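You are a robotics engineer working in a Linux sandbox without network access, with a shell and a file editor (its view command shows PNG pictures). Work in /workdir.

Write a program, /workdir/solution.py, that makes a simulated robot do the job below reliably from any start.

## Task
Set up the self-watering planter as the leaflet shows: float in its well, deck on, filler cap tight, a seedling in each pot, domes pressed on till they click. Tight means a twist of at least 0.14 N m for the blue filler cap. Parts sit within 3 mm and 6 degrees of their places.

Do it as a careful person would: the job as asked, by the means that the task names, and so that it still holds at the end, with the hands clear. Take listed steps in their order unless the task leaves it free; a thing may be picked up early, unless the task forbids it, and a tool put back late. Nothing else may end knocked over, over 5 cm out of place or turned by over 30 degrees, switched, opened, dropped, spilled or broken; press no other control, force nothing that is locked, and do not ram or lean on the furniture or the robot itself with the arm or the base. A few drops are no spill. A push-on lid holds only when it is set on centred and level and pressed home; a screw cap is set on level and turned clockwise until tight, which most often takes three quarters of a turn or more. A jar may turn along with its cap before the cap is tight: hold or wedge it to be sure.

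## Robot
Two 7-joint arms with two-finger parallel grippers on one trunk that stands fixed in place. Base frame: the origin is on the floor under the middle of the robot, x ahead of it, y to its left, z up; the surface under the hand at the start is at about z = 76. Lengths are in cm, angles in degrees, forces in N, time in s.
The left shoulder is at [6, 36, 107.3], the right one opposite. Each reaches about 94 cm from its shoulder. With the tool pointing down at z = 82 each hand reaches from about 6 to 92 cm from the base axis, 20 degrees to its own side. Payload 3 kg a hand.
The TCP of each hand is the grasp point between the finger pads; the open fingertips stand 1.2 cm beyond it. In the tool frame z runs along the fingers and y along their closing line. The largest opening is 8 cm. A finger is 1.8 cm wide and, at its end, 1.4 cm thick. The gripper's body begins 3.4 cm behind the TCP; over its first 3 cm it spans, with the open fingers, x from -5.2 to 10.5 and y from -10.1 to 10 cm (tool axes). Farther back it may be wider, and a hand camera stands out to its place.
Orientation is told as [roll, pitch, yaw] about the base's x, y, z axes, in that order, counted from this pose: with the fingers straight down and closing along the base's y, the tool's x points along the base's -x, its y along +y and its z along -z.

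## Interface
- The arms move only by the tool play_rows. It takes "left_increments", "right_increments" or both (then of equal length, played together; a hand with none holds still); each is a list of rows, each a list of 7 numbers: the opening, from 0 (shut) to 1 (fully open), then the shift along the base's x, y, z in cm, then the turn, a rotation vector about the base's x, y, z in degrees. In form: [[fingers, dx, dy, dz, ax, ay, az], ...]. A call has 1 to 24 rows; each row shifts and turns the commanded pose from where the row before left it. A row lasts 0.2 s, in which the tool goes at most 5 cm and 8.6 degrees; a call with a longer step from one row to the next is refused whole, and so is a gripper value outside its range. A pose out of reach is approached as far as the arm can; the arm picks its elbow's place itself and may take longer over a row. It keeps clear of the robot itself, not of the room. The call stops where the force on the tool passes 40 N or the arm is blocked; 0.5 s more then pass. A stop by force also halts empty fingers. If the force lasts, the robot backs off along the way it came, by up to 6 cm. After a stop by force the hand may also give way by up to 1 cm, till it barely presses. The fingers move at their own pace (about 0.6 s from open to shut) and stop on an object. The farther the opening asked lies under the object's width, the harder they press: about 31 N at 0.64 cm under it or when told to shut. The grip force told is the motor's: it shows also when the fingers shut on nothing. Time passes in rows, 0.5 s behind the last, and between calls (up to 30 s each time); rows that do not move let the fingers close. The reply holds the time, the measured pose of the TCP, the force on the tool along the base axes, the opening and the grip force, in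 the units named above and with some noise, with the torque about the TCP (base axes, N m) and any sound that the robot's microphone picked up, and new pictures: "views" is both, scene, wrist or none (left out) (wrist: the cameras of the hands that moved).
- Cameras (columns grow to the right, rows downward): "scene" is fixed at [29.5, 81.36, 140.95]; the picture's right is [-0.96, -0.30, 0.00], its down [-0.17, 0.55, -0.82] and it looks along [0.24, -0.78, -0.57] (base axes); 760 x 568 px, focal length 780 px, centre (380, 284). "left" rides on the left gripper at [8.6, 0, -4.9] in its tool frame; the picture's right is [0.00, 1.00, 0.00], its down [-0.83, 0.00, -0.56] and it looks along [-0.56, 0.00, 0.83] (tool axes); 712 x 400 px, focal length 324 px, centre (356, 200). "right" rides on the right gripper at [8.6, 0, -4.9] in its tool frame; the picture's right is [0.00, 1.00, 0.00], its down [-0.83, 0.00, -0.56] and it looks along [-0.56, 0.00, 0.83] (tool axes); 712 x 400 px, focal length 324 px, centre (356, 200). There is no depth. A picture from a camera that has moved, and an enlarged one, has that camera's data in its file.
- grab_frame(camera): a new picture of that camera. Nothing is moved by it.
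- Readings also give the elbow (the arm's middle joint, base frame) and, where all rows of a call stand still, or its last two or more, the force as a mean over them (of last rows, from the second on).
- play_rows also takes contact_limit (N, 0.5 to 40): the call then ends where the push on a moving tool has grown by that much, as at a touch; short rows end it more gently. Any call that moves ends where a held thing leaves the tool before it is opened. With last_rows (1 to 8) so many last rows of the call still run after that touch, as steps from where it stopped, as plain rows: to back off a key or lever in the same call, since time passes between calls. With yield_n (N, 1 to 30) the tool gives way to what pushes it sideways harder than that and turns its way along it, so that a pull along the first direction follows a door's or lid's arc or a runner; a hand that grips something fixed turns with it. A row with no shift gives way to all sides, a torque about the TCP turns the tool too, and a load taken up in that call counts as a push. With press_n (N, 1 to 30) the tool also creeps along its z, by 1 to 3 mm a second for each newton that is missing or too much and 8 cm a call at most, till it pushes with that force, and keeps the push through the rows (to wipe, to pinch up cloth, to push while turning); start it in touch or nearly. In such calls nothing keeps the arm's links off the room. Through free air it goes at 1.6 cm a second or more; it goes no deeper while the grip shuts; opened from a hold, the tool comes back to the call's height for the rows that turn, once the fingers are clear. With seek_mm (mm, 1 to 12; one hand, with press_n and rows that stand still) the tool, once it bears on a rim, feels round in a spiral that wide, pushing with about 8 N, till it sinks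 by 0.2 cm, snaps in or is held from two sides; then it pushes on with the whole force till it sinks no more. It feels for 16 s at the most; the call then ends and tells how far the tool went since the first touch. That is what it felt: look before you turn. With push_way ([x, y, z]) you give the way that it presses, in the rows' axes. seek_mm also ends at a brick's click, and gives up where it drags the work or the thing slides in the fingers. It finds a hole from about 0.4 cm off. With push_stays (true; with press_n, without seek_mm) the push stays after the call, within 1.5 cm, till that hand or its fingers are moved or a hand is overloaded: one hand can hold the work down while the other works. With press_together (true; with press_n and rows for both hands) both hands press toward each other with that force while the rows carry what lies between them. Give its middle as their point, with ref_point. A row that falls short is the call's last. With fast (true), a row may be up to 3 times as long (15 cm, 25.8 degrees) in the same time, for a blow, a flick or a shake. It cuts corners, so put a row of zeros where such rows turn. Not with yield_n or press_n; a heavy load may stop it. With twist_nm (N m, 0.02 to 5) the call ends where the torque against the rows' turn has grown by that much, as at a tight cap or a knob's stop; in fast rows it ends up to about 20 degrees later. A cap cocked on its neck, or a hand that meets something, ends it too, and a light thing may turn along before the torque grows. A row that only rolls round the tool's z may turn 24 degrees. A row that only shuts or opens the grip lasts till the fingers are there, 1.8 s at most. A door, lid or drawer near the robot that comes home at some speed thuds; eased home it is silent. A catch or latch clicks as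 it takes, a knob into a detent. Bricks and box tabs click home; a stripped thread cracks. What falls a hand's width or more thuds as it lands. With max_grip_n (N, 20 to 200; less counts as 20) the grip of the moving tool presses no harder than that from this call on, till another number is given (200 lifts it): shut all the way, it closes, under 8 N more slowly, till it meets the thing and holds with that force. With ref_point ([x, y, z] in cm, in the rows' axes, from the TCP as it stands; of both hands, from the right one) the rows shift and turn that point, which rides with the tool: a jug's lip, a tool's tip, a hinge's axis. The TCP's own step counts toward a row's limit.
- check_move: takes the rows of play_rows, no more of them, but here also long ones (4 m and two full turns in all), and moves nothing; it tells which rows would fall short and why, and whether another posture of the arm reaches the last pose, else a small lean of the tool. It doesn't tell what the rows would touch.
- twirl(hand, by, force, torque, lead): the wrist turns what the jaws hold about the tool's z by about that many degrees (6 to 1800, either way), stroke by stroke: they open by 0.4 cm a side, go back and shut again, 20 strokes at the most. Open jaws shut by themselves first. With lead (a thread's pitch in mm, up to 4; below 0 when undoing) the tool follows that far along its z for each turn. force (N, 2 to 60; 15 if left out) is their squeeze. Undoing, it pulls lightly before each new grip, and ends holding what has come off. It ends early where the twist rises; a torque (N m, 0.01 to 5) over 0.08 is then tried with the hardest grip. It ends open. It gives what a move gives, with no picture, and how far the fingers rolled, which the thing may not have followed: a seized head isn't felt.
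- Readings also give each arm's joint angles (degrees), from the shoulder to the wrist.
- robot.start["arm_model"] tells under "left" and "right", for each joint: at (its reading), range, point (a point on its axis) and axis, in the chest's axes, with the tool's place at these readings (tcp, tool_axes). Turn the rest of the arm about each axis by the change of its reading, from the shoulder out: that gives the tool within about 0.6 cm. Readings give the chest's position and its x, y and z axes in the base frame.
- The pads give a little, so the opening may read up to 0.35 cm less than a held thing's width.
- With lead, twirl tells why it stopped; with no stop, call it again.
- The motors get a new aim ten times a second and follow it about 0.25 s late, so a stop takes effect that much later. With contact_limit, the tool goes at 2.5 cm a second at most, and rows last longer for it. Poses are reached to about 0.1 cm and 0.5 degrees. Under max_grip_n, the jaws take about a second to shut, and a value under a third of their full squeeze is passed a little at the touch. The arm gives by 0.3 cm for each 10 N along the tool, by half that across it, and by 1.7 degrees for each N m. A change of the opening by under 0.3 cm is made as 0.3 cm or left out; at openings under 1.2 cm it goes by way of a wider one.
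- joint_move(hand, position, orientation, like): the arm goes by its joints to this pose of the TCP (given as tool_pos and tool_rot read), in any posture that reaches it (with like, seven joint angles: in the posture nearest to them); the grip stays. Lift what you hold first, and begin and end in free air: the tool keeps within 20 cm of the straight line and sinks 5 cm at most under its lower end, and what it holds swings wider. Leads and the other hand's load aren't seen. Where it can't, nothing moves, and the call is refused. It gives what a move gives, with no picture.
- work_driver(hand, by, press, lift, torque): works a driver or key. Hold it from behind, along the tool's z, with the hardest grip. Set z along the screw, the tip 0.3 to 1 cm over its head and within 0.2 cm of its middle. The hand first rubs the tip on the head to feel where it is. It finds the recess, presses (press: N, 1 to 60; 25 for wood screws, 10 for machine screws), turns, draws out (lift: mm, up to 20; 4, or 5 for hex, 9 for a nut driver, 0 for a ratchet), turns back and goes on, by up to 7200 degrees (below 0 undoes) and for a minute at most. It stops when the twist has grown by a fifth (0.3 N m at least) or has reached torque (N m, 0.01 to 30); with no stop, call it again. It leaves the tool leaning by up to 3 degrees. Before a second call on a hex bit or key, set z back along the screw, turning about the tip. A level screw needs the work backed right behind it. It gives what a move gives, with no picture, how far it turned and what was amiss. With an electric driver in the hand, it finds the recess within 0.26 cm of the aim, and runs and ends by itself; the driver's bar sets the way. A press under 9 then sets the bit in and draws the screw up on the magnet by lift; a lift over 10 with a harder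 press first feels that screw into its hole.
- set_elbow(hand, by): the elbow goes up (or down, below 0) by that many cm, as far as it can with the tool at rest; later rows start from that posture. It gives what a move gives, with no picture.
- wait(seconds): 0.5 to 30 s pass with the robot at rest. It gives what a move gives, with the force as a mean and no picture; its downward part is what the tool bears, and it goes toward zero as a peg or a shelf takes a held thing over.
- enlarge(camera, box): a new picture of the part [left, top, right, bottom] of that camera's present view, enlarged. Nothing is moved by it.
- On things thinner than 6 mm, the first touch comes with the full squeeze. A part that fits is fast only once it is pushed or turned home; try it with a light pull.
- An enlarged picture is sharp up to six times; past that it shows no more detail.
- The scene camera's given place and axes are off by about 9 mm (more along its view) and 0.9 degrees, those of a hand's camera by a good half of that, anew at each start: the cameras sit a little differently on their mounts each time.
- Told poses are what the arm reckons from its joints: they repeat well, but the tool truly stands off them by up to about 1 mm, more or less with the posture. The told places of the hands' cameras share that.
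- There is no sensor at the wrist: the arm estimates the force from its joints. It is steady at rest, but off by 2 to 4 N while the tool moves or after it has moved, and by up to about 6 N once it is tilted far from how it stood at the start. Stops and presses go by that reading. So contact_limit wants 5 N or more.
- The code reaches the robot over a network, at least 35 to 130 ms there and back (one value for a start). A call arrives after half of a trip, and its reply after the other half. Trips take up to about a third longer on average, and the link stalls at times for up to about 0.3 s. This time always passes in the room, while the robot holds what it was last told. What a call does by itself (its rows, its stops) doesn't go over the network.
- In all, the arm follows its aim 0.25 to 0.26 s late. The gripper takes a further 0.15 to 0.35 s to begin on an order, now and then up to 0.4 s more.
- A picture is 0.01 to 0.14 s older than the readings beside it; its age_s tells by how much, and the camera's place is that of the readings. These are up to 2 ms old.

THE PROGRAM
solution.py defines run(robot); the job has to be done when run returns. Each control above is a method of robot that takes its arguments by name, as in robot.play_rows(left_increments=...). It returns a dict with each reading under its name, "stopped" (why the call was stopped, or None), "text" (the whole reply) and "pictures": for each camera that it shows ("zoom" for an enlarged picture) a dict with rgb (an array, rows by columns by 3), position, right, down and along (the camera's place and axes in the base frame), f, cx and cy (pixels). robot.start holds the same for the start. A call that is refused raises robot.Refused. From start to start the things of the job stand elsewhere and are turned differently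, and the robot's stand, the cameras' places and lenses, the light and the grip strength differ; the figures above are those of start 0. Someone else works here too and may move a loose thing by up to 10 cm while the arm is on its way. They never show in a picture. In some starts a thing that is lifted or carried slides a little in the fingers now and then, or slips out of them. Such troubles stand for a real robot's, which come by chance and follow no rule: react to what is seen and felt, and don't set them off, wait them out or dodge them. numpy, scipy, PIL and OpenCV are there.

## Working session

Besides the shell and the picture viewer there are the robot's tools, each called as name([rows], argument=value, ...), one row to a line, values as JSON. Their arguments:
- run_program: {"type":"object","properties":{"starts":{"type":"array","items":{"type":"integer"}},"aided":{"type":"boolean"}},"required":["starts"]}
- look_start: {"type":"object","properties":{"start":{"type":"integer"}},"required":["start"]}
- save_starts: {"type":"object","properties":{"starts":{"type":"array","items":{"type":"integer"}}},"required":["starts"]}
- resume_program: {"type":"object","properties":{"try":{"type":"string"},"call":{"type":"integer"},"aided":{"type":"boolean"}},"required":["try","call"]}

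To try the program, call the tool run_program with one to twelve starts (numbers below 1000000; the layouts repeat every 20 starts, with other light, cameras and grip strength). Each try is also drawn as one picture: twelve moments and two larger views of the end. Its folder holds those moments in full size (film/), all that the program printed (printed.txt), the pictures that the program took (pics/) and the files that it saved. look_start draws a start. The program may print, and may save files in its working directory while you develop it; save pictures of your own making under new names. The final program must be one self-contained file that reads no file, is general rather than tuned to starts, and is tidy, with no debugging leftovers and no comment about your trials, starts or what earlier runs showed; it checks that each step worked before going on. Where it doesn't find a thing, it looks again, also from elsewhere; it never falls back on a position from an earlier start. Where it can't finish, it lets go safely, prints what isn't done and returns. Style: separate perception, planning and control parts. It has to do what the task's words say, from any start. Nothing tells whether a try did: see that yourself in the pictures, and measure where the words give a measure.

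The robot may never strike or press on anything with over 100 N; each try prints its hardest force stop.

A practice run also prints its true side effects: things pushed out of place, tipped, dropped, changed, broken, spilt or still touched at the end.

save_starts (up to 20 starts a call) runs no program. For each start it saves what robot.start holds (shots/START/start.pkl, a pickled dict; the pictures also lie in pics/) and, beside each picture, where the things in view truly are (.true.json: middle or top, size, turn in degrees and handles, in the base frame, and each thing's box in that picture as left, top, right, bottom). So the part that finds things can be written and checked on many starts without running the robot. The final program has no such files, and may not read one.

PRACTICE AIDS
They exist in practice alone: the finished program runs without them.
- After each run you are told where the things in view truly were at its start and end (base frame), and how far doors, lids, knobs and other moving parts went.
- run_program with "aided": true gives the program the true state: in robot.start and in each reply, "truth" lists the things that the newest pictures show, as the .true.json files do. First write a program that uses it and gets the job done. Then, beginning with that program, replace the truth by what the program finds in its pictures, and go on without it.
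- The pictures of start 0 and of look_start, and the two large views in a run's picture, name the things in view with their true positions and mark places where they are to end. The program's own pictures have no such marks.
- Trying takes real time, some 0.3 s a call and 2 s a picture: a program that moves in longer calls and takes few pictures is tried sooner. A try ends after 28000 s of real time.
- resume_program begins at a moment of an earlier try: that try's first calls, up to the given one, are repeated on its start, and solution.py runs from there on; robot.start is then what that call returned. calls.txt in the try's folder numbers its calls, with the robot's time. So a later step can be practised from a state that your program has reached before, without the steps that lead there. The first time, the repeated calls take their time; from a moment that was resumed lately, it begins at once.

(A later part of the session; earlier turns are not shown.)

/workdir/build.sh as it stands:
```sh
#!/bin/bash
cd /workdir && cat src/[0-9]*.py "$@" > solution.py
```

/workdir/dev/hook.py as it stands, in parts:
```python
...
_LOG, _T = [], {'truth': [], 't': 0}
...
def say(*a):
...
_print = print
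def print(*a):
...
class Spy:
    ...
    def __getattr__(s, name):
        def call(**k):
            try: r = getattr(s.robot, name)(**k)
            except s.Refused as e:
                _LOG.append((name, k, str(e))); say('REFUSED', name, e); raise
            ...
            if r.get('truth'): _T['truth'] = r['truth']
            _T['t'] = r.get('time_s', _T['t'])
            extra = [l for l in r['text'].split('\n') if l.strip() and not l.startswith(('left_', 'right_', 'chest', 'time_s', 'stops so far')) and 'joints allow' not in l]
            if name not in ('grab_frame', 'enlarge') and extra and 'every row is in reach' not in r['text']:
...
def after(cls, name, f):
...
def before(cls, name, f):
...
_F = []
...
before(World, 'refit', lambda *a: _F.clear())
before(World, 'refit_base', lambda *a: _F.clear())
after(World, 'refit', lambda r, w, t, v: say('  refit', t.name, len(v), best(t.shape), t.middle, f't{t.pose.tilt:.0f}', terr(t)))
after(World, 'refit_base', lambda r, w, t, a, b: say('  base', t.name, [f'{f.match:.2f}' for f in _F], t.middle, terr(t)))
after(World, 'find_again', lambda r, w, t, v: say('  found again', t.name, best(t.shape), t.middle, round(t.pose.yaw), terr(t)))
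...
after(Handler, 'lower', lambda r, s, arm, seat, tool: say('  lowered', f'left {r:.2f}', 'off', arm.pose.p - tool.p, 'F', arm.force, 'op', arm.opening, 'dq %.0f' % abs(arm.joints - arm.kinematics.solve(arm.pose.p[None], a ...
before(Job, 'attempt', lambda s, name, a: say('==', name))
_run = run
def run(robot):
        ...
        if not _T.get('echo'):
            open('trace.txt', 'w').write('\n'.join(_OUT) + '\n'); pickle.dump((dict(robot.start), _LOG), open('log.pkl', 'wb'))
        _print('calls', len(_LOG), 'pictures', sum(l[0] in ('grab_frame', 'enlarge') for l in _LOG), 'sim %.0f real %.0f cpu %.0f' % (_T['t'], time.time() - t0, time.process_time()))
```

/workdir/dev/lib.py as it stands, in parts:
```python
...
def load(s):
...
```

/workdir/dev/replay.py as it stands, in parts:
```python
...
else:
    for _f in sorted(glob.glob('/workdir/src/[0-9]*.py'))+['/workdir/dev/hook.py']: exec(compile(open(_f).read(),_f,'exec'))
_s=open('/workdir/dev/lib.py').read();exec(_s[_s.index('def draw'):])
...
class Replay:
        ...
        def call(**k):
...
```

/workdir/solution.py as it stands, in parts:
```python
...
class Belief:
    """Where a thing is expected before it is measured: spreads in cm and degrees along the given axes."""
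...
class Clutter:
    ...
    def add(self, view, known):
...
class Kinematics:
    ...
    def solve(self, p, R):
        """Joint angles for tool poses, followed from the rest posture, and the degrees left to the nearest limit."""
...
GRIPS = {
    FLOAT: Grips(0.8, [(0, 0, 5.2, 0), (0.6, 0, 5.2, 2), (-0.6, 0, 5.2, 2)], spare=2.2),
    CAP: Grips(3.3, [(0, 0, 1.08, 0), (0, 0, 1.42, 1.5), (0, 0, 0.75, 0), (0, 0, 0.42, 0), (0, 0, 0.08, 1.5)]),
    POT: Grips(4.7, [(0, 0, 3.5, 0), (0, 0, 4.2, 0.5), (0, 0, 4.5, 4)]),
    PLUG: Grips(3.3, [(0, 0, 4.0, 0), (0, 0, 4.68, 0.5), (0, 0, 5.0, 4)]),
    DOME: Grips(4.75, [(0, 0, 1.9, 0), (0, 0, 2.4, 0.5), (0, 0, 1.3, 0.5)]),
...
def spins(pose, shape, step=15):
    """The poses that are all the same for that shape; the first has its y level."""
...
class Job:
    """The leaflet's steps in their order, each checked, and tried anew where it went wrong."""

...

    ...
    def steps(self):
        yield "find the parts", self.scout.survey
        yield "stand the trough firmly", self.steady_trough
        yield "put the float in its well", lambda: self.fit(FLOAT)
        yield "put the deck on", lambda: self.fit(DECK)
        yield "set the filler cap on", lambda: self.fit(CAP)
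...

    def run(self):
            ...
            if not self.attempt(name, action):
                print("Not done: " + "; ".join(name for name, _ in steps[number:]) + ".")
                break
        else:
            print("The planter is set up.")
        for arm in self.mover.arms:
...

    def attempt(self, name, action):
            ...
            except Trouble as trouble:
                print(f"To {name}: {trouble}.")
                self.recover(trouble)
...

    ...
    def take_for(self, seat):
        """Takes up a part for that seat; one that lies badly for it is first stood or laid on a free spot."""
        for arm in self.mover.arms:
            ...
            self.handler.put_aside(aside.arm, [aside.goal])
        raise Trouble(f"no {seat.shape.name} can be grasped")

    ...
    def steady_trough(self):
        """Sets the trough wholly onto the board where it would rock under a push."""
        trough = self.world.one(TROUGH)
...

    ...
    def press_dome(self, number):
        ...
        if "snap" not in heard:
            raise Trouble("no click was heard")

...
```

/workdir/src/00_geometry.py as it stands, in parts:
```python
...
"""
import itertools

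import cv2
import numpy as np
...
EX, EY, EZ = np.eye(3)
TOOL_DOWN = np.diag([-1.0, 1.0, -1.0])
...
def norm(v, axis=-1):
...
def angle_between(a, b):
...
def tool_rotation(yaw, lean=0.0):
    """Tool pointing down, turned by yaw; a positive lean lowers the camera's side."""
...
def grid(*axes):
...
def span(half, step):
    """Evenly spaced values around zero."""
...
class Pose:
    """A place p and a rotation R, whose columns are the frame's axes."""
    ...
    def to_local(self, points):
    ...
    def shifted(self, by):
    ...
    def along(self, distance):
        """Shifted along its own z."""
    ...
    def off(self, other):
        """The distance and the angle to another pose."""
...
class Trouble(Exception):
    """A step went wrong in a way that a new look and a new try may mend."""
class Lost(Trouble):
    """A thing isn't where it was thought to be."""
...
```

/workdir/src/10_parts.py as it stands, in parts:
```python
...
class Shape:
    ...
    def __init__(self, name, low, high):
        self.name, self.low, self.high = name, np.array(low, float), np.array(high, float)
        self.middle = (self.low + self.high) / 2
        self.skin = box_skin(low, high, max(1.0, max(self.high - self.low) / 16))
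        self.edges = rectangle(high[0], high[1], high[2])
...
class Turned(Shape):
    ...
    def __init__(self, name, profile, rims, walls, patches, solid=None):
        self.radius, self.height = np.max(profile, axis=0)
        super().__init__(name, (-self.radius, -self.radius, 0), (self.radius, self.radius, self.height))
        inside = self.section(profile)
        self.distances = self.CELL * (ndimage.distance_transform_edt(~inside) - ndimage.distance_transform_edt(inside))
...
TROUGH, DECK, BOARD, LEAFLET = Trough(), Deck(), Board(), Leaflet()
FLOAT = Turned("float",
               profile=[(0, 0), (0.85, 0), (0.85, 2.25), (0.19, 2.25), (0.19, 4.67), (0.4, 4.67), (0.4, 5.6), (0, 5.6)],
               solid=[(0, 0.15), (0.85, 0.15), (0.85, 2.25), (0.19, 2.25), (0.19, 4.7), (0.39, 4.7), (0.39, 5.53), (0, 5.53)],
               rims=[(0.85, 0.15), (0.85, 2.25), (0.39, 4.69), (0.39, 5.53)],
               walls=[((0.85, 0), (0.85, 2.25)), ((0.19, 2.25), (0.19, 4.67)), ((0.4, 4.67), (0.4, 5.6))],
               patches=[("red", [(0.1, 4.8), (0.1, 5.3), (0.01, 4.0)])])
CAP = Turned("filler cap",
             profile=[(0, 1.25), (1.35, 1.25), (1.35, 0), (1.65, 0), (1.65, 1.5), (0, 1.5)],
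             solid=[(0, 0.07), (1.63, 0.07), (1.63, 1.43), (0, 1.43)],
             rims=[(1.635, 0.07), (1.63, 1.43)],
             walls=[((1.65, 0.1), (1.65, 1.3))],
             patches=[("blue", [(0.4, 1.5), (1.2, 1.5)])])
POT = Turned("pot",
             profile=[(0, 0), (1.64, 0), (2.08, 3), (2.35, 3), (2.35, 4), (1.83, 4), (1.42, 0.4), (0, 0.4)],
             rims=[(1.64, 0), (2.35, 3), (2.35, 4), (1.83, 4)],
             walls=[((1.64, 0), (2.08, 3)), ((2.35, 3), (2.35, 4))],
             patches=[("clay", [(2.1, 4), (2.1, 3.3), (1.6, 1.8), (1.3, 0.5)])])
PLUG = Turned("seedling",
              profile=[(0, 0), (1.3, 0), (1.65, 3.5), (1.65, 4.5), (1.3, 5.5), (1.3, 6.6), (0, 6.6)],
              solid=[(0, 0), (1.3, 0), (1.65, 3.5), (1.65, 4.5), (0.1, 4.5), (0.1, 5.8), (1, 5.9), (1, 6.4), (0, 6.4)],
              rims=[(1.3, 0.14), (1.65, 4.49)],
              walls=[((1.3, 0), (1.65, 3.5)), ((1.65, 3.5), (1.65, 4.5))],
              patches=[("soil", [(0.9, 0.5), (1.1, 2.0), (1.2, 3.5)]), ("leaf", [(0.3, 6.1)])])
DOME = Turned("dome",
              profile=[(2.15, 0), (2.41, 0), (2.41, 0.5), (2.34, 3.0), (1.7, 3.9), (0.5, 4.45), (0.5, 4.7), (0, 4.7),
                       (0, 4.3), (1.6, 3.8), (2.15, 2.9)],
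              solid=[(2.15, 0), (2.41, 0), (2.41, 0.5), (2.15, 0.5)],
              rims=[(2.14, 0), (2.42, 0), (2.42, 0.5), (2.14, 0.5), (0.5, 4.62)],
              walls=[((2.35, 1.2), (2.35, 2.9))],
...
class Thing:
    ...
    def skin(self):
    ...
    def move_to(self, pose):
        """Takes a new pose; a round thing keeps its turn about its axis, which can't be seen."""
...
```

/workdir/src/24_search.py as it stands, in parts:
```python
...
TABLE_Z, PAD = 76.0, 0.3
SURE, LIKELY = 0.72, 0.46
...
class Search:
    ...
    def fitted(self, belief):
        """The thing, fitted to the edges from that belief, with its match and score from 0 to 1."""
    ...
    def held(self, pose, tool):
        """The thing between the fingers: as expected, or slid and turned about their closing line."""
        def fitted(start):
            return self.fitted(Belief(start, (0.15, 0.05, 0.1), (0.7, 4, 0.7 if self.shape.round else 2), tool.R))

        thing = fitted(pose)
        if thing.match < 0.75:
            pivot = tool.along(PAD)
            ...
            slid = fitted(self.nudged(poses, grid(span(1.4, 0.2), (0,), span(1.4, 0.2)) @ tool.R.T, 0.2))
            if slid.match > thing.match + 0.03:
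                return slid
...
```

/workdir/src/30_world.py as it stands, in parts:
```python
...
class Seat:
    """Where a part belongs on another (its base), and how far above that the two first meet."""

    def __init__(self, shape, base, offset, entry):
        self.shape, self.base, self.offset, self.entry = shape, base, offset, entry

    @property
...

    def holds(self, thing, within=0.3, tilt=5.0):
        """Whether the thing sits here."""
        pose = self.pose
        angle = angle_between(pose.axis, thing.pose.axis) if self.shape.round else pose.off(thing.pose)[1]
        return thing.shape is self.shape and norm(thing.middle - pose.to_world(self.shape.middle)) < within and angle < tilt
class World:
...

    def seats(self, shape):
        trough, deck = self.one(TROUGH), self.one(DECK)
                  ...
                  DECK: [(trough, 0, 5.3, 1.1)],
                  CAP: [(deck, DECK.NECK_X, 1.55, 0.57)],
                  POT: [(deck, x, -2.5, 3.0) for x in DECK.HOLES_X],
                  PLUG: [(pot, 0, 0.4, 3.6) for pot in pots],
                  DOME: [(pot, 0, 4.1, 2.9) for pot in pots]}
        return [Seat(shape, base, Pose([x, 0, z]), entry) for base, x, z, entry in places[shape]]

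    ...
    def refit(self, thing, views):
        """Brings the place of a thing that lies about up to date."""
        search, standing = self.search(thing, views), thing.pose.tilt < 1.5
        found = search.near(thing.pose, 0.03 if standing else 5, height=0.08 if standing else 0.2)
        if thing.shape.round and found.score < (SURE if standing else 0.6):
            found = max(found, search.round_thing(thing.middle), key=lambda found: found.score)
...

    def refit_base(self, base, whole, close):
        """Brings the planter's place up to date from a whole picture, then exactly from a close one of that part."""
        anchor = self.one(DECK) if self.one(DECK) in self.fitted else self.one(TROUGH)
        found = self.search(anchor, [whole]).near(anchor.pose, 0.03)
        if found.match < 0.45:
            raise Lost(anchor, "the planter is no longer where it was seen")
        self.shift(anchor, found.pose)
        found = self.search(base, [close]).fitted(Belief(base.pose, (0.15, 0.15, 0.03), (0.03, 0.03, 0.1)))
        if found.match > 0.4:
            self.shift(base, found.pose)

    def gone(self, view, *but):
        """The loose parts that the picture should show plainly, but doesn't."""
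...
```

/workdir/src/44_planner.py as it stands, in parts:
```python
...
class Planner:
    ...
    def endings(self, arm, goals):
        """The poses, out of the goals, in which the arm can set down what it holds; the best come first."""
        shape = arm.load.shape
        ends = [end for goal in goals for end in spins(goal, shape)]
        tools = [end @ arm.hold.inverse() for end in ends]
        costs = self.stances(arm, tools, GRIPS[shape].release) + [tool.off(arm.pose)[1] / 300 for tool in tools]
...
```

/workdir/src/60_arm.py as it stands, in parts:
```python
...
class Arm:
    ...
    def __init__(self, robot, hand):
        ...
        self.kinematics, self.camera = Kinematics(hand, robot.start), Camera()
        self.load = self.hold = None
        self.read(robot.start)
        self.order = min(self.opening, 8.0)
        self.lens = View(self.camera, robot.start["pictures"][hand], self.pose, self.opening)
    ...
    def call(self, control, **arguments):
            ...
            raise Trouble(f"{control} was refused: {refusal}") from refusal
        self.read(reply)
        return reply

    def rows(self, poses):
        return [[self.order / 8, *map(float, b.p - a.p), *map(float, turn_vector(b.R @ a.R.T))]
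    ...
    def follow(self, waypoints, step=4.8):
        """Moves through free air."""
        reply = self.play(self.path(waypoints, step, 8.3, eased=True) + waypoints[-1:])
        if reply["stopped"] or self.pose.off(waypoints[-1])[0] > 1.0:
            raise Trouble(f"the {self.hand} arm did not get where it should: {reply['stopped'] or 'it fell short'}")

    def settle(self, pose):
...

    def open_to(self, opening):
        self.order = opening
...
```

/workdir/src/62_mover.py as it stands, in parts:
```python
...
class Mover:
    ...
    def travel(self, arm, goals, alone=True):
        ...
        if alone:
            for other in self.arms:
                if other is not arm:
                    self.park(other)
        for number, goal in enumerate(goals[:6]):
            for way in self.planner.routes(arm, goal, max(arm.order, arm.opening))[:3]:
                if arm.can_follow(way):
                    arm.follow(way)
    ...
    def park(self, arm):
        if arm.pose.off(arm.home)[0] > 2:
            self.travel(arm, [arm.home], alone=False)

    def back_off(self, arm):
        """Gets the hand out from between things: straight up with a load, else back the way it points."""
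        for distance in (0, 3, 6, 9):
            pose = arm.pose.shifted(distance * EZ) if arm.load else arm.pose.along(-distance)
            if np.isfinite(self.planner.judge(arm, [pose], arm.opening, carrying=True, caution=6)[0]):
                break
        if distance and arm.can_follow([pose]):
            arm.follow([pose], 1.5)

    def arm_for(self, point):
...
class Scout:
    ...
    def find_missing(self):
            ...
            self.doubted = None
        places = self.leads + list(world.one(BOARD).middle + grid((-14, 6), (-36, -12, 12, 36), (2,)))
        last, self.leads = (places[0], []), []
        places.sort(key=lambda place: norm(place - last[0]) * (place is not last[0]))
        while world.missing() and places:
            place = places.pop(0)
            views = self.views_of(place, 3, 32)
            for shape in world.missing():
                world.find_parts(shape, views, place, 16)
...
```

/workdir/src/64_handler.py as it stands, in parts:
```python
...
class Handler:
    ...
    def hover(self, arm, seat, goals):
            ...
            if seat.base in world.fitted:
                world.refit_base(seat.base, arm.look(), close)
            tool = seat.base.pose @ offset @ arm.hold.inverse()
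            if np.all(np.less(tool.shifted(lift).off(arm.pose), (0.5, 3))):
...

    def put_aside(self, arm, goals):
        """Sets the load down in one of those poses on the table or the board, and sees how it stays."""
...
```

View /workdir/runs/015_start8/film.png

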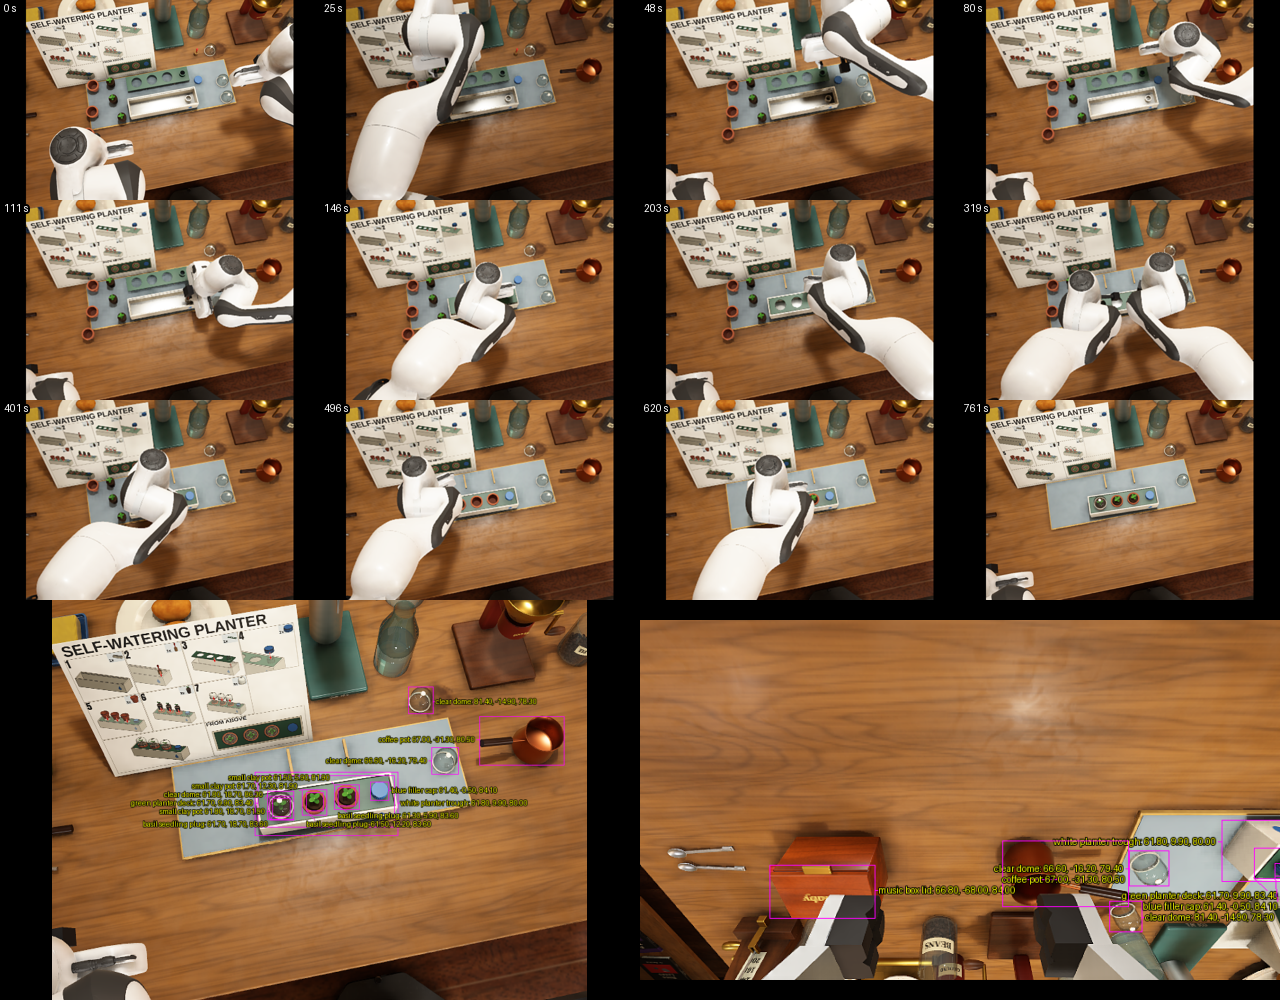

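```bash
cd /workdir
python - <<'EOF'
def sub(f,a,b,n=1):
    s=open('/workdir/src/'+f).read();assert a in s,(f,a);open('/workdir/src/'+f,'w').write(s.replace(a,b) if n==0 else s.replace(a,b,n))
# in-hand fit
sub('24_search.py','''        def fitted(start):
            return self.fitted(Belief(start, (0.15, 0.05, 0.1), (0.7, 4, 0.7 if self.shape.round else 2), tool.R))

        thing = fitted(pose)
''','''        def fitted(start, turned=4.0):
            return self.fitted(Belief(start, (0.15, 0.05, 0.1), (0.1, turned, 0.1 if self.shape.round else 2), tool.R))

        thing = fitted(pose)
        if angle_between(thing.pose.axis, pose.axis) < 5 / self.shape.height:
            thing = fitted(pose, 0.1)
''')
sub('10_parts.py','''        self.middle = (self.low + self.high) / 2
''','''        self.middle, self.height = (self.low + self.high) / 2, self.high[2]
''')
sub('10_parts.py','''        self.radius, self.height = np.max(profile, axis=0)
        super().__init__(name, (-self.radius, -self.radius, 0), (self.radius, self.radius, self.height))
''','''        self.radius, height = np.max(profile, axis=0)
        super().__init__(name, (-self.radius, -self.radius, 0), (self.radius, self.radius, height))
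''')
# world
sub('30_world.py','''    """Where a part belongs on another (its base), and how far above that the two first meet."""

    def __init__(self, shape, base, offset, entry):
        self.shape, self.base, self.offset, self.entry = shape, base, offset, entry
''','''    """Where a part belongs on another (its base), how far above that the two first meet, and how far it then goes in."""

    def __init__(self, shape, base, offset, entry, travel=0.0):
        self.shape, self.base, self.offset, self.entry, self.travel = shape, base, offset, entry, travel
''')
sub('30_world.py','''    def holds(self, thing, within=0.3, tilt=5.0):
        """Whether the thing sits here."""
        pose = self.pose
''','''    def depth(self, thing):
        return -self.pose.to_local(thing.pose.p)[2]

    def holds(self, thing, within=0.3, tilt=5.0):
        """Whether the thing sits here."""
        pose = self.pose.along(-np.clip(self.depth(thing), 0, self.travel))
''')
sub('30_world.py','''CAP: [(deck, DECK.NECK_X, 1.55, 0.57)],''','''CAP: [(deck, DECK.NECK_X, 1.55, 0.57, 0.6)],''')
sub('30_world.py','''DOME: [(pot, 0, 4.1, 2.9) for pot in pots]}
        return [Seat(shape, base, Pose([x, 0, z]), entry) for base, x, z, entry in places[shape]]''','''DOME: [(pot, 0, 4.1, 2.9, 0.1) for pot in pots]}
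        return [Seat(shape, base, Pose([x, 0, z]), *lengths) for base, x, z, *lengths in places[shape]]''')
sub('30_world.py','''        """Brings the place of a thing that lies about up to date."""
        search, standing = self.search(thing, views), thing.pose.tilt < 1.5
''','''        """Brings the place of a thing up to date."""
        search, standing = self.search(thing, views), thing.pose.tilt < 1.5 or thing in self.fitted
''')
sub('30_world.py','''        if thing.shape.round and found.score < (SURE''','''        if thing in self.loose(*COUNTS) and found.score < (SURE''')
sub('30_world.py','''    def gone(self''','''    def seen_in(self, seat, thing, view):
        """Whether the picture shows the thing in that seat; if so, it belongs to the planter from now on."""
        search = self.search(thing, [view])
        starts = [seat.pose.along(-depth) for depth in np.arange(0, seat.travel + 0.1, 0.3)]
        found = max((search.fitted(Belief(start, (0.3, 0.3, 0.08), (2, 2, 10))) for start in starts), key=lambda found: found.match)
        if found.match < 0.4 or not seat.holds(found):
            return False
        self.admit(thing, seat, found.pose.p)
        return True

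    def admit(self, thing, seat, place):
        thing.move_to(Pose(place, seat.pose.R))
        if thing not in self.fitted:
            self.fitted.append(thing)

    def gone(self''')
# arm
sub('60_arm.py','''        self.load = self.hold = None
''','''        self.load = self.hold = None
        self.snaps = 0
''')
sub('60_arm.py','''        self.read(reply)
        return reply
''','''        self.read(reply)
        self.snaps += "snap" in str(reply.get("heard"))
        return reply
''')
sub('60_arm.py','''        """Moves through free air."""
        reply = self.play(self.path(waypoints, step, 8.3, eased=True) + waypoints[-1:])
        if reply["stopped"] or self.pose.off(waypoints[-1])[0] > 1.0:
            raise Trouble(f"the {self.hand} arm did not get where it should: {reply['stopped'] or 'it fell short'}")
''','''        """Moves through free air. After a push the arm aims deeper than it stands, so a miss is made up for."""
        goal = waypoints[-1]
        reply = self.play(self.path(waypoints, step, 8.3, eased=True) + [goal])
        if not reply["stopped"] and 0.4 < self.pose.off(goal)[0] < 2.5:
            reply = self.play(self.path([goal], step, 8.3) + [goal])
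        if reply["stopped"] or self.pose.off(goal)[0] > 1.0:
            raise Trouble(f"the {self.hand} arm did not get where it should: {reply['stopped'] or 'it fell short'}")

    def usual_joints(self):
        return self.kinematics.solve(self.pose.p[None], self.pose.R[None])[0][0]

    def wound_up(self, by):
        """Whether a joint stands that far from the posture that the plans reckon with."""
        return abs(self.joints - self.usual_joints()).max() > by

    def unwind(self):
        orientation = Rotation.from_matrix(self.pose.R @ TOOL_DOWN).as_euler("xyz", degrees=True)
        self.call("joint_move", hand=self.hand, position=self.pose.p.tolist(), orientation=orientation.tolist(),
                  like=self.usual_joints().tolist())
''')
sub('62_mover.py','''                    self.park(other)
        for number''','''                    self.park(other)
            if not arm.load and arm.wound_up(80):
                self.park(arm)
        for number''')
sub('62_mover.py','''            self.travel(arm, [arm.home], alone=False)
''','''            self.travel(arm, [arm.home], alone=False)
            if not arm.load and arm.wound_up(35):
                arm.unwind()
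''')
sub('62_mover.py','''        places = self.leads + list(world.one(BOARD).middle + grid((-14, 6), (-36, -12, 12, 36), (2,)))
        last, self.leads = (places[0], []), []
        places.sort(key=lambda place: norm(place - last[0]) * (place is not last[0]))
        while world.missing() and places:
            place = places.pop(0)
            views = self.views_of(place, 3, 32)
''','''        places = self.leads + list(world.one(BOARD).middle + grid((-14, 6), (-36, -12, 12, 36), (2,)))
        self.leads = []
        for place in sorted(places, key=lambda place: norm(place - places[0])):
            if not world.missing():
                return
            views = self.views_of(place, 3, 32)
''')
EOF
cat > src/70_job.py <<'EOF'
# ======================================================================================================
# The job
# ======================================================================================================

class Job:
    """The leaflet's steps in their order, each checked, and tried anew where it went wrong."""

    TRIES, DETOUR = 10, 6.0
    TORQUE, PITCH_MM = 0.25, 3

    def __init__(self, robot):
        self.world = World()
        self.planner = Planner(self.world)
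        self.mover = Mover(robot, self.planner)
        self.scout = Scout(self.world, self.mover)
        self.handler = Handler(self.world, self.mover)
        self.clicked = set()

    def steps(self):
        yield "find the parts", self.scout.survey
        yield "stand the trough firmly", self.steady_trough
        yield "put the float in its well", partial(self.fit, FLOAT)
        yield "put the deck on", partial(self.fit, DECK)
        yield "screw the filler cap tight", self.screw_cap
        for shape, number in itertools.product((POT, PLUG), range(3)):
            yield f"put {shape.name} {number + 1} in", partial(self.fit, shape, number)
        for number in range(3):
            yield f"press dome {number + 1} on", partial(self.click_dome, number)

    def run(self):
        steps = list(self.steps())
        while steps and self.attempt(*steps[0]):
            steps.pop(0)
        for arm in self.mover.arms:
            self.attempt(f"clear the {arm.hand} hand", partial(self.clear, arm), looking=False)
        print("Not done: " + "; ".join(name for name, _ in steps) + "." if steps else "The planter is set up.")

    def attempt(self, name, action, looking=True):
        """Tries a step till it works; before a new try the hands back off, and what was lost is looked for."""
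        for tries in range(self.TRIES):
            try:
                if tries:
                    self.mover.back_off()
                if looking and self.world.things:
                    self.scout.find_missing()
                action()
                return True
            except Trouble as trouble:
                print(f"To {name}: {trouble}.")
                if isinstance(trouble, Lost):
                    self.scout.forget(trouble.thing)
        return False

    def clear(self, arm):
        if arm.load:
            self.handler.set_down(arm)
        self.mover.park(arm)

    def best_transfer(self, things, goals_of):
        plans = [plan for thing in things for goals in [goals_of(thing)]
                 for arm in self.mover.arms for plan in self.planner.transfers(arm, thing, goals)]
        return min(plans, key=lambda plan: plan.cost, default=None)

    def take_for(self, seat):
        """Takes up a part for that seat; one that lies badly for it is first stood or laid on a free spot."""
        for arm in self.mover.arms:
            if arm.load and arm.load.shape is seat.shape and self.planner.endings(arm, [seat.pose]):
                return arm
            if arm.load:
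                self.handler.set_down(arm)
        for _ in range(4):
            things = self.world.loose(seat.shape)
            things = [thing for thing in things if self.world.is_on_planter(thing)] or things
            direct, aside = self.best_transfer(things, lambda thing: [seat.pose]), None
            if seat.shape.round and (not direct or direct.thing.pose.tilt > 45):
                aside = self.best_transfer(things, self.planner.rests)
            if direct and not (aside and aside.cost + self.DETOUR < direct.cost):
                self.handler.take(direct)
                return direct.arm
            if seat.shape.round:
                aside = aside or self.best_transfer(things, partial(self.planner.rests, lying=True))
            if not aside:
                break
            self.handler.take(aside)
            self.handler.put_aside(aside.arm, [aside.goal])
        raise Trouble(f"no {seat.shape.name} can be grasped")

    def fit(self, shape, number=0):
        """Brings a part into its seat, unless one sits there already, and returns it."""
        world, seat = self.world, self.world.seats(shape)[number]
        for thing in world.of(shape):
            if seat.holds(thing) and not self.mover.holds(thing):
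                world.admit(thing, seat, thing.pose.p)
                return thing
        arm = self.take_for(seat)
        thing = arm.load
        self.handler.put(arm, seat)
        self.handler.check(arm, seat, thing)
        return thing

    def steady_trough(self):
        """Sets the trough wholly onto the board where it would rock under a push."""
        trough = self.world.one(TROUGH)
        holder = self.mover.holds(trough)
        if holder:
            return self.handler.put_aside(holder, self.planner.firm_places(trough)[:60:10])
        if not self.world.stands_firm(trough):
            for goal in self.planner.firm_places(trough)[:60:10]:
                plan = self.best_transfer([trough], lambda thing: [goal])
                if plan:
                    self.handler.take(plan)
                    return self.handler.put_aside(plan.arm, [goal])

    def screw_cap(self):
        """Sets the cap on and turns it till it is tight, while the other hand holds the planter down."""
        cap, seat = self.fit(CAP), self.world.seats(CAP)[0]
        arm = self.mover.arm_for(cap.middle - seat.base.middle)
        helper = self.mover.other(arm)
        spot = seat.base.pose @ Pose([0.7 - DECK.HALF[0], 0, DECK.THICKNESS])
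        self.handler.touch(helper, spot, [seat.base, self.world.one(TROUGH)], span(30, 15), (0, 10, 20))
        helper.press(10, push_way=[0, 0, -1], push_stays=True)
        grips = [Pose([0, 0, 1.35], tool_rotation(yaw)) for yaw in range(0, 360, 15)]
        costs = self.planner.stances(arm, [cap.pose @ grip for grip in grips], GRIPS[CAP].opening)
        self.handler.reach_for(arm, cap, grips[np.argmin(costs)], alone=False)
        tight = any(arm.twirl(360, self.TORQUE, self.PITCH_MM) for _ in range(5))
        arm.follow([arm.pose.along(-7)], 2.0)
        helper.follow([helper.pose.along(-7)], 2.0)
        self.world.refit_base(seat.base, arm.look(), None)
        self.handler.check(arm, seat, cap)
        if not tight or seat.depth(cap) < seat.travel / 2:
            raise Trouble("the cap did not go down tight")

    def click_dome(self, number):
        """Sets a dome on, and presses on its knob, harder and harder, till it clicks."""
        dome, seat = self.fit(DOME, number), self.world.seats(DOME)[number]
        arm = self.mover.nearest(dome.middle)
        if number not in self.clicked:
            snaps = arm.snaps
            self.handler.touch(arm, dome.pose.along(DOME.height), [dome], range(0, 360, 15), (0,))
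            for force in (10, 15, 20, 25, 30):
                if arm.snaps == snaps:
                    arm.press(force)
            if arm.snaps == snaps:
                raise Lost(dome, "no click was heard")
            self.clicked.add(number)
            arm.follow([arm.pose.along(-4)], 2.0)


def run(robot):
    Job(robot).run()
EOF
python - <<'EOF'
def sub(f,a,b,n=1):
    s=open('/workdir/src/'+f).read();assert a in s,(f,a);open('/workdir/src/'+f,'w').write(s.replace(a,b) if n==0 else s.replace(a,b,n))
sub('00_geometry.py','import itertools\n','import itertools\nfrom functools import partial\n')
sub('60_arm.py','''    def open_to(self''','''    def twirl(self, by, torque, pitch):
        """Turns what lies between the fingers; returns whether it came to bear that torque."""
        reply = self.call("twirl", hand=self.hand, by=by, force=25, torque=torque, lead=pitch)
        self.order = self.opening
        return "torque asked" in reply["text"]

    def open_to(self''')
sub('62_mover.py','''            for other in self.arms:
                if other is not arm:
                    self.park(other)
''','''            self.park(self.other(arm))
''')
sub('62_mover.py','''    def back_off(self, arm):
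        """Gets the hand out from between things: straight up with a load, else back the way it points."""
        for distance in (0, 3, 6, 9):
            pose = arm.pose.shifted(distance * EZ) if arm.load else arm.pose.along(-distance)
            if np.isfinite(self.planner.judge(arm, [pose], arm.opening, carrying=True, caution=6)[0]):
                break
        if distance and arm.can_follow([pose]):
            arm.follow([pose], 1.5)
''','''    def back_off(self):
        """Gets the hands out from between things: straight up with a load, else back the way they point."""
        for arm in self.arms:
            for distance in (0, 3, 6, 9):
                pose = arm.pose.shifted(distance * EZ) if arm.load else arm.pose.along(-distance)
                if np.isfinite(self.planner.judge(arm, [pose], arm.opening, carrying=True, caution=6)[0]):
                    break
            if distance and arm.can_follow([pose]):
                arm.follow([pose], 1.5)

    def other(self, arm):
        return self.arms[arm is self.arms[0]]

    def holds(self, thing):
        """The arm that holds the thing, if any does."""
        return next((arm for arm in self.arms if arm.load is thing), None)

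    def nearest(self, point):
        return min(self.arms, key=lambda arm: norm(arm.pose.p - point))
''')
sub('30_world.py','''    def seats(self, shape):''','''    def is_on_planter(self, thing):
        return self.one(TROUGH).shape.low[0] < 0 and np.all(abs(self.one(TROUGH).pose.to_local(thing.middle)[:2]) < TROUGH.HALF)

    def seats(self, shape):'''.replace("self.one(TROUGH).shape.low[0] < 0 and ",""))
sub('30_world.py','''    def refit_base(self, base, whole, close):
        """Brings the planter's place up to date from a whole picture, then exactly from a close one of that part."""
''','''    def refit_planter(self, view):
        """Brings the planter's place up to date from a picture of the whole of it."""
''')
sub('30_world.py','''self.search(anchor, [whole])''','''self.search(anchor, [view])''')
sub('30_world.py','''        self.shift(anchor, found.pose)
        found = self.search(base, [close])''','''        self.shift(anchor, found.pose)

    def refit_base(self, base, view):
        """Corrects the planter's place from a close picture of that part of it."""
        found = self.search(base, [view])''')
sub('64_handler.py','''                world.refit_base(seat.base, arm.look(), close)
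''','''                world.refit_planter(arm.look())
                world.refit_base(seat.base, close)
''')
sub('70_job.py','self.world.refit_base(seat.base, arm.look(), None)','self.world.refit_planter(arm.look())')
sub('64_handler.py','''    def put_aside(self''','''    def check(self, arm, seat, thing):
        if not self.world.seen_in(seat, thing, self.close_look(arm, thing)):
            raise Lost(thing, f"the {thing.name} does not sit as it should")

    def touch(self, arm, spot, ignore, yaws, leans):
        """Brings the shut fingertips down on that spot till they touch it."""
        tools = [spot @ Pose(R=tool_rotation(yaw, lean)).along(-1.2) for yaw in yaws for lean in leans]
        costs = self.planner.stances(arm, tools, 0, ignore) + [tool.off(arm.pose)[1] / 60 for tool in tools]
        tools = [tools[i] for i in np.argsort(costs)]
        arm.order = 0
        tool = tools[self.mover.travel(arm, [tool.shifted(3 * spot.axis) for tool in tools])]
        arm.settle(tool.shifted(0.8 * spot.axis))
        if not arm.feel((tool.shifted(-0.7 * spot.axis), 0.12))["stopped"]:
            raise Lost(ignore[0], f"the {ignore[0].name} was not felt where it was seen")

    def set_down(self, arm):
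        """Gets rid of the load on a free spot, or else right under the hand."""
        thing = arm.load
        rests = self.planner.rests(thing) + self.planner.rests(thing, lying=True) if thing.shape.round else []
        if self.planner.endings(arm, rests):
            return self.put_aside(arm, rests)
        arm.feel((arm.pose.shifted((TABLE_Z - thing.skin[:, 2].min()) * EZ), 0.2))
        self.let_go(arm)
        raise Lost(thing, f"the {thing.name} had to be set down where it was")

    def put_aside(self''')
sub('44_planner.py','''        shape = arm.load.shape
        ends = [end for goal in goals for end in spins(goal, shape)]
''','''        if not goals:
            return []
        shape = arm.load.shape
        ends = [end for goal in goals for end in spins(goal, shape)]
''')
s=open('/workdir/dev/hook.py').read()
s=s.replace("before(World, 'refit_base', lambda *a: _F.clear())","before(World, 'refit_planter', lambda *a: _F.clear())")
s=s.replace("lambda r, w, t, a, b: say('  base'","lambda r, w, t, a: say('  base'")
s=s.replace("lambda s, name, a: say('==', name)","lambda s, name, *a, **k: say('==', name)")
s=s.replace("            try: r = getattr(s.robot, name)(**k)\n","            t0, s0 = time.time(), _T['t']\n            try: r = getattr(s.robot, name)(**k)\n")
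s=s.replace("            _T['t'] = r.get('time_s', _T['t'])\n","            _T['t'] = r.get('time_s', _T['t']); _T.setdefault('wall', []).append((name, time.time() - t0, _T['t'] - s0, len(k.get('left_increments') or k.get('right_increments') or [])))\n")
s=s.replace("        _print('calls'","        w = _T.get('wall', []); _print({n: [sum(1 for c in w if c[0] == n), round(sum(c[1] for c in w if c[0] == n)), round(sum(c[2] for c in w if c[0] == n))] for n in {c[0] for c in w}}, time.strftime('%H:%M'))\n        _print('calls'")
s=s.replace("pickle.dump((dict(robot.start), _LOG), open('log.pkl', 'wb'))","pickle.dump((dict(robot.start), _LOG), open('log.pkl', 'wb')); pickle.dump(_T.get('wall'), open('wall.pkl', 'wb'))")
s=s.replace("_run = run","after(Arm, 'unwind', lambda r, a: say('  unwound', a.hand, a.joints.round()))\n_run = run")
open('/workdir/dev/hook.py','w').write(s)
EOF
./build.sh dev/hook.py; python -m pyflakes solution.py 2>/dev/null | head; python dev/replay.py 015 2>&1 | head -50
```

```text
    0 0 == find the parts
   62 62   large [('work board', [66.6, 9.8, 76.4], 0.69, -90, 1), ('deck', [72.3, 10.0, 79.3], 0.69, -90, 0), ('trough', [61.3, 10.0, 80.0], 0.84, -90, 0), ('leaflet', [86.4, 30.5, 89.7], 0.7, -90, 0)]
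   62 62   parts pot [([63.0, 37.8, 79.1], 0.88, 0), ([73.7, 36.2, 79.1], 0.87, 0), ([54.8, 40.7, 78.0], 0.86, 0)] doubt 0
   62 62   parts seedling [([73.7, 29.0, 80.3], 0.86, 0), ([66.5, 29.0, 80.3], 0.86, 0), ([58.6, 26.7, 80.4], 0.81, 0)] doubt 0
   62 62   parts filler cap [([68.9, -6.6, 77.8], 0.85, 0)] doubt 0
   62 62   parts float [([81.1, -8.6, 78.8], 0.77, 0)] doubt 0
   62 62   parts dome [([81.4, -15.0, 78.3], 0.88, 0), ([66.4, -16.3, 79.4], 0.83, 0), ([59.2, -16.3, 79.5], 0.83, 0)] doubt 1
   62 62 == stand the trough firmly
   62 62 == put the float in its well
   62 62 take right float cost 12.0 [80.4 -8.6 81.5] y0 l[ -0. -20.] -> [61.3 -1.1 83.4] y90 l[20. -0.] tilt 0>0
   80 66   refit float 1 s0.71 m0.67 n9 [81.01 -8.49 78.81] t0  err[-0.09  0.01  0.01] tilt 0.0/0
   85 69   refit float 1 s0.70 m0.65 n9 [81.04 -8.52 78.81] t0  err[-0.06 -0.02  0.01] tilt 0.0/0
   85 69   refit float 2 s0.76 m0.72 n2 [81.03 -8.5  78.81] t0  err[-0.07 -0.    0.01] tilt 0.0/0
  102 80   held float m0.65 slid [-0.04  0.04 -0.02] [-0.02  2.56  0.01]  err[-0.03 -0.07  0.05] tilt 2.5/0
  102 81   base trough ['0.68', '0.68', '0.70'] [61.21  9.92 79.95]  err[-0.09 -0.08 -0.05] tilt 0.4/0 yaw0.0
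  111 85   lowered left 0.16 off [-0.05  0.23  0.16] F [-0.7 -0.4 -0.5] op 0.69 dq 43
  115 88   holds float True m0.58 [ 0.01 -0.08  0.02] 0.4  err[-0.05 -0.09 -0.02] tilt 0.0/0
  115 88 == put the deck on
  115 88 take left deck cost 10.4 [72.3  9.2 79.6] y-0 l[-0. -0.] -> [61.2  9.1 83.7] y0 l[-0. -0.] tilt 0>0
```

```bash
cd /workdir; python dev/replay.py 015 quiet 80 81 69 2>&1 | tail
```

```text
(no output)
```

View /workdir/v/a.png

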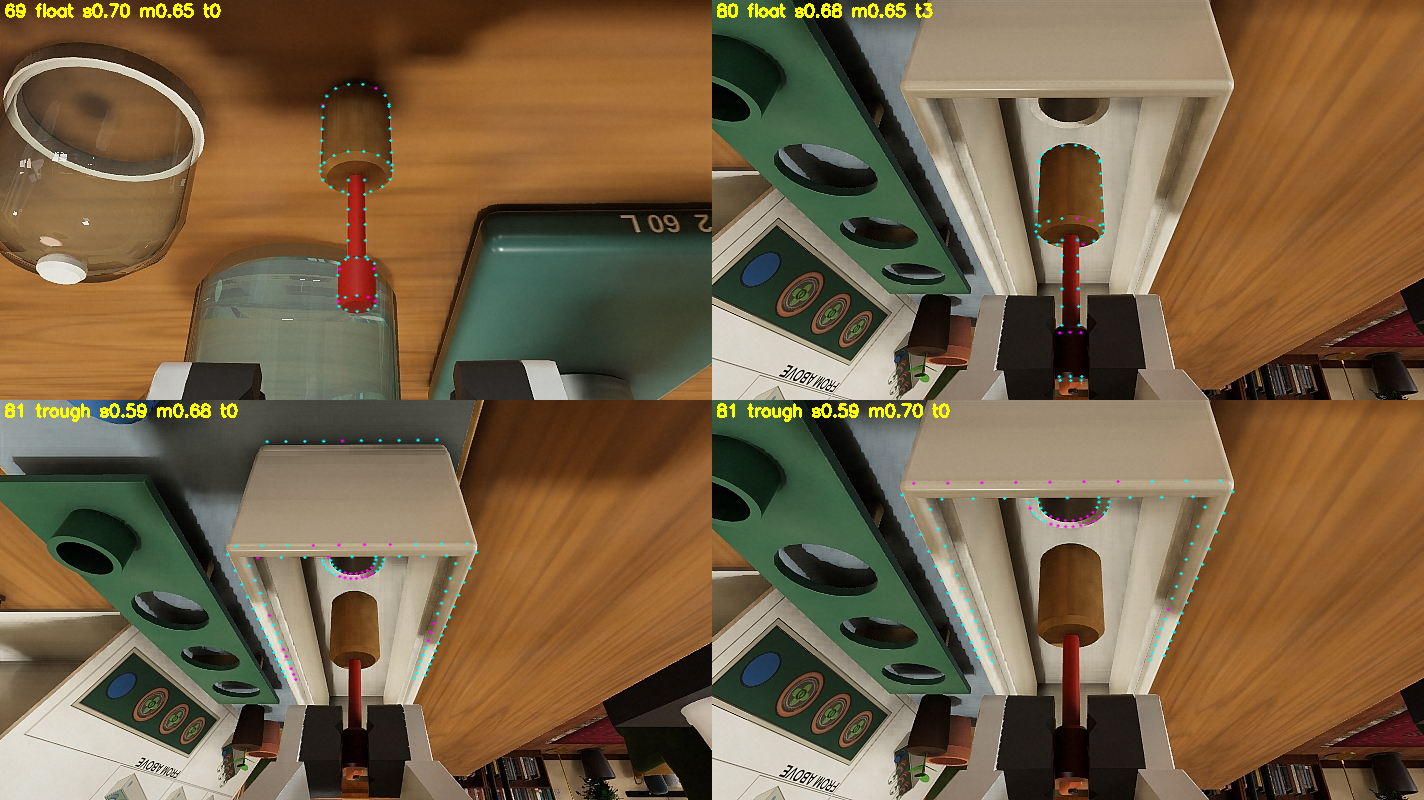

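```bash
cd /workdir; python - <<'EOF'
def sub(f,a,b,n=1):
    s=open('/workdir/src/'+f).read();assert a in s,(f,a);open('/workdir/src/'+f,'w').write(s.replace(a,b) if n==0 else s.replace(a,b,n))
sub('24_search.py','''        thing = fitted(pose)
        if angle_between(thing.pose.axis, pose.axis) < 5 / self.shape.height:
            thing = fitted(pose, 0.1)
''','''        thing, turned = fitted(pose, 0.1), fitted(pose)
        if turned.match > thing.match + 0.04 and angle_between(turned.pose.axis, pose.axis) > 2.5:
            thing = turned
''')
sub('24_search.py',"if slid.match > thing.match + 0.03:","if slid.match > thing.match + 0.06:")
EOF
./build.sh dev/hook.py; python dev/replay.py 015 2>&1 | grep -E "held|rror|Trace"
```

```text
  102 80   held float m0.68 slid [0.   0.04 0.01] [-0.01 -0.    0.  ]  err[-0.04 -0.1   0.01] tilt 0.5/0
```

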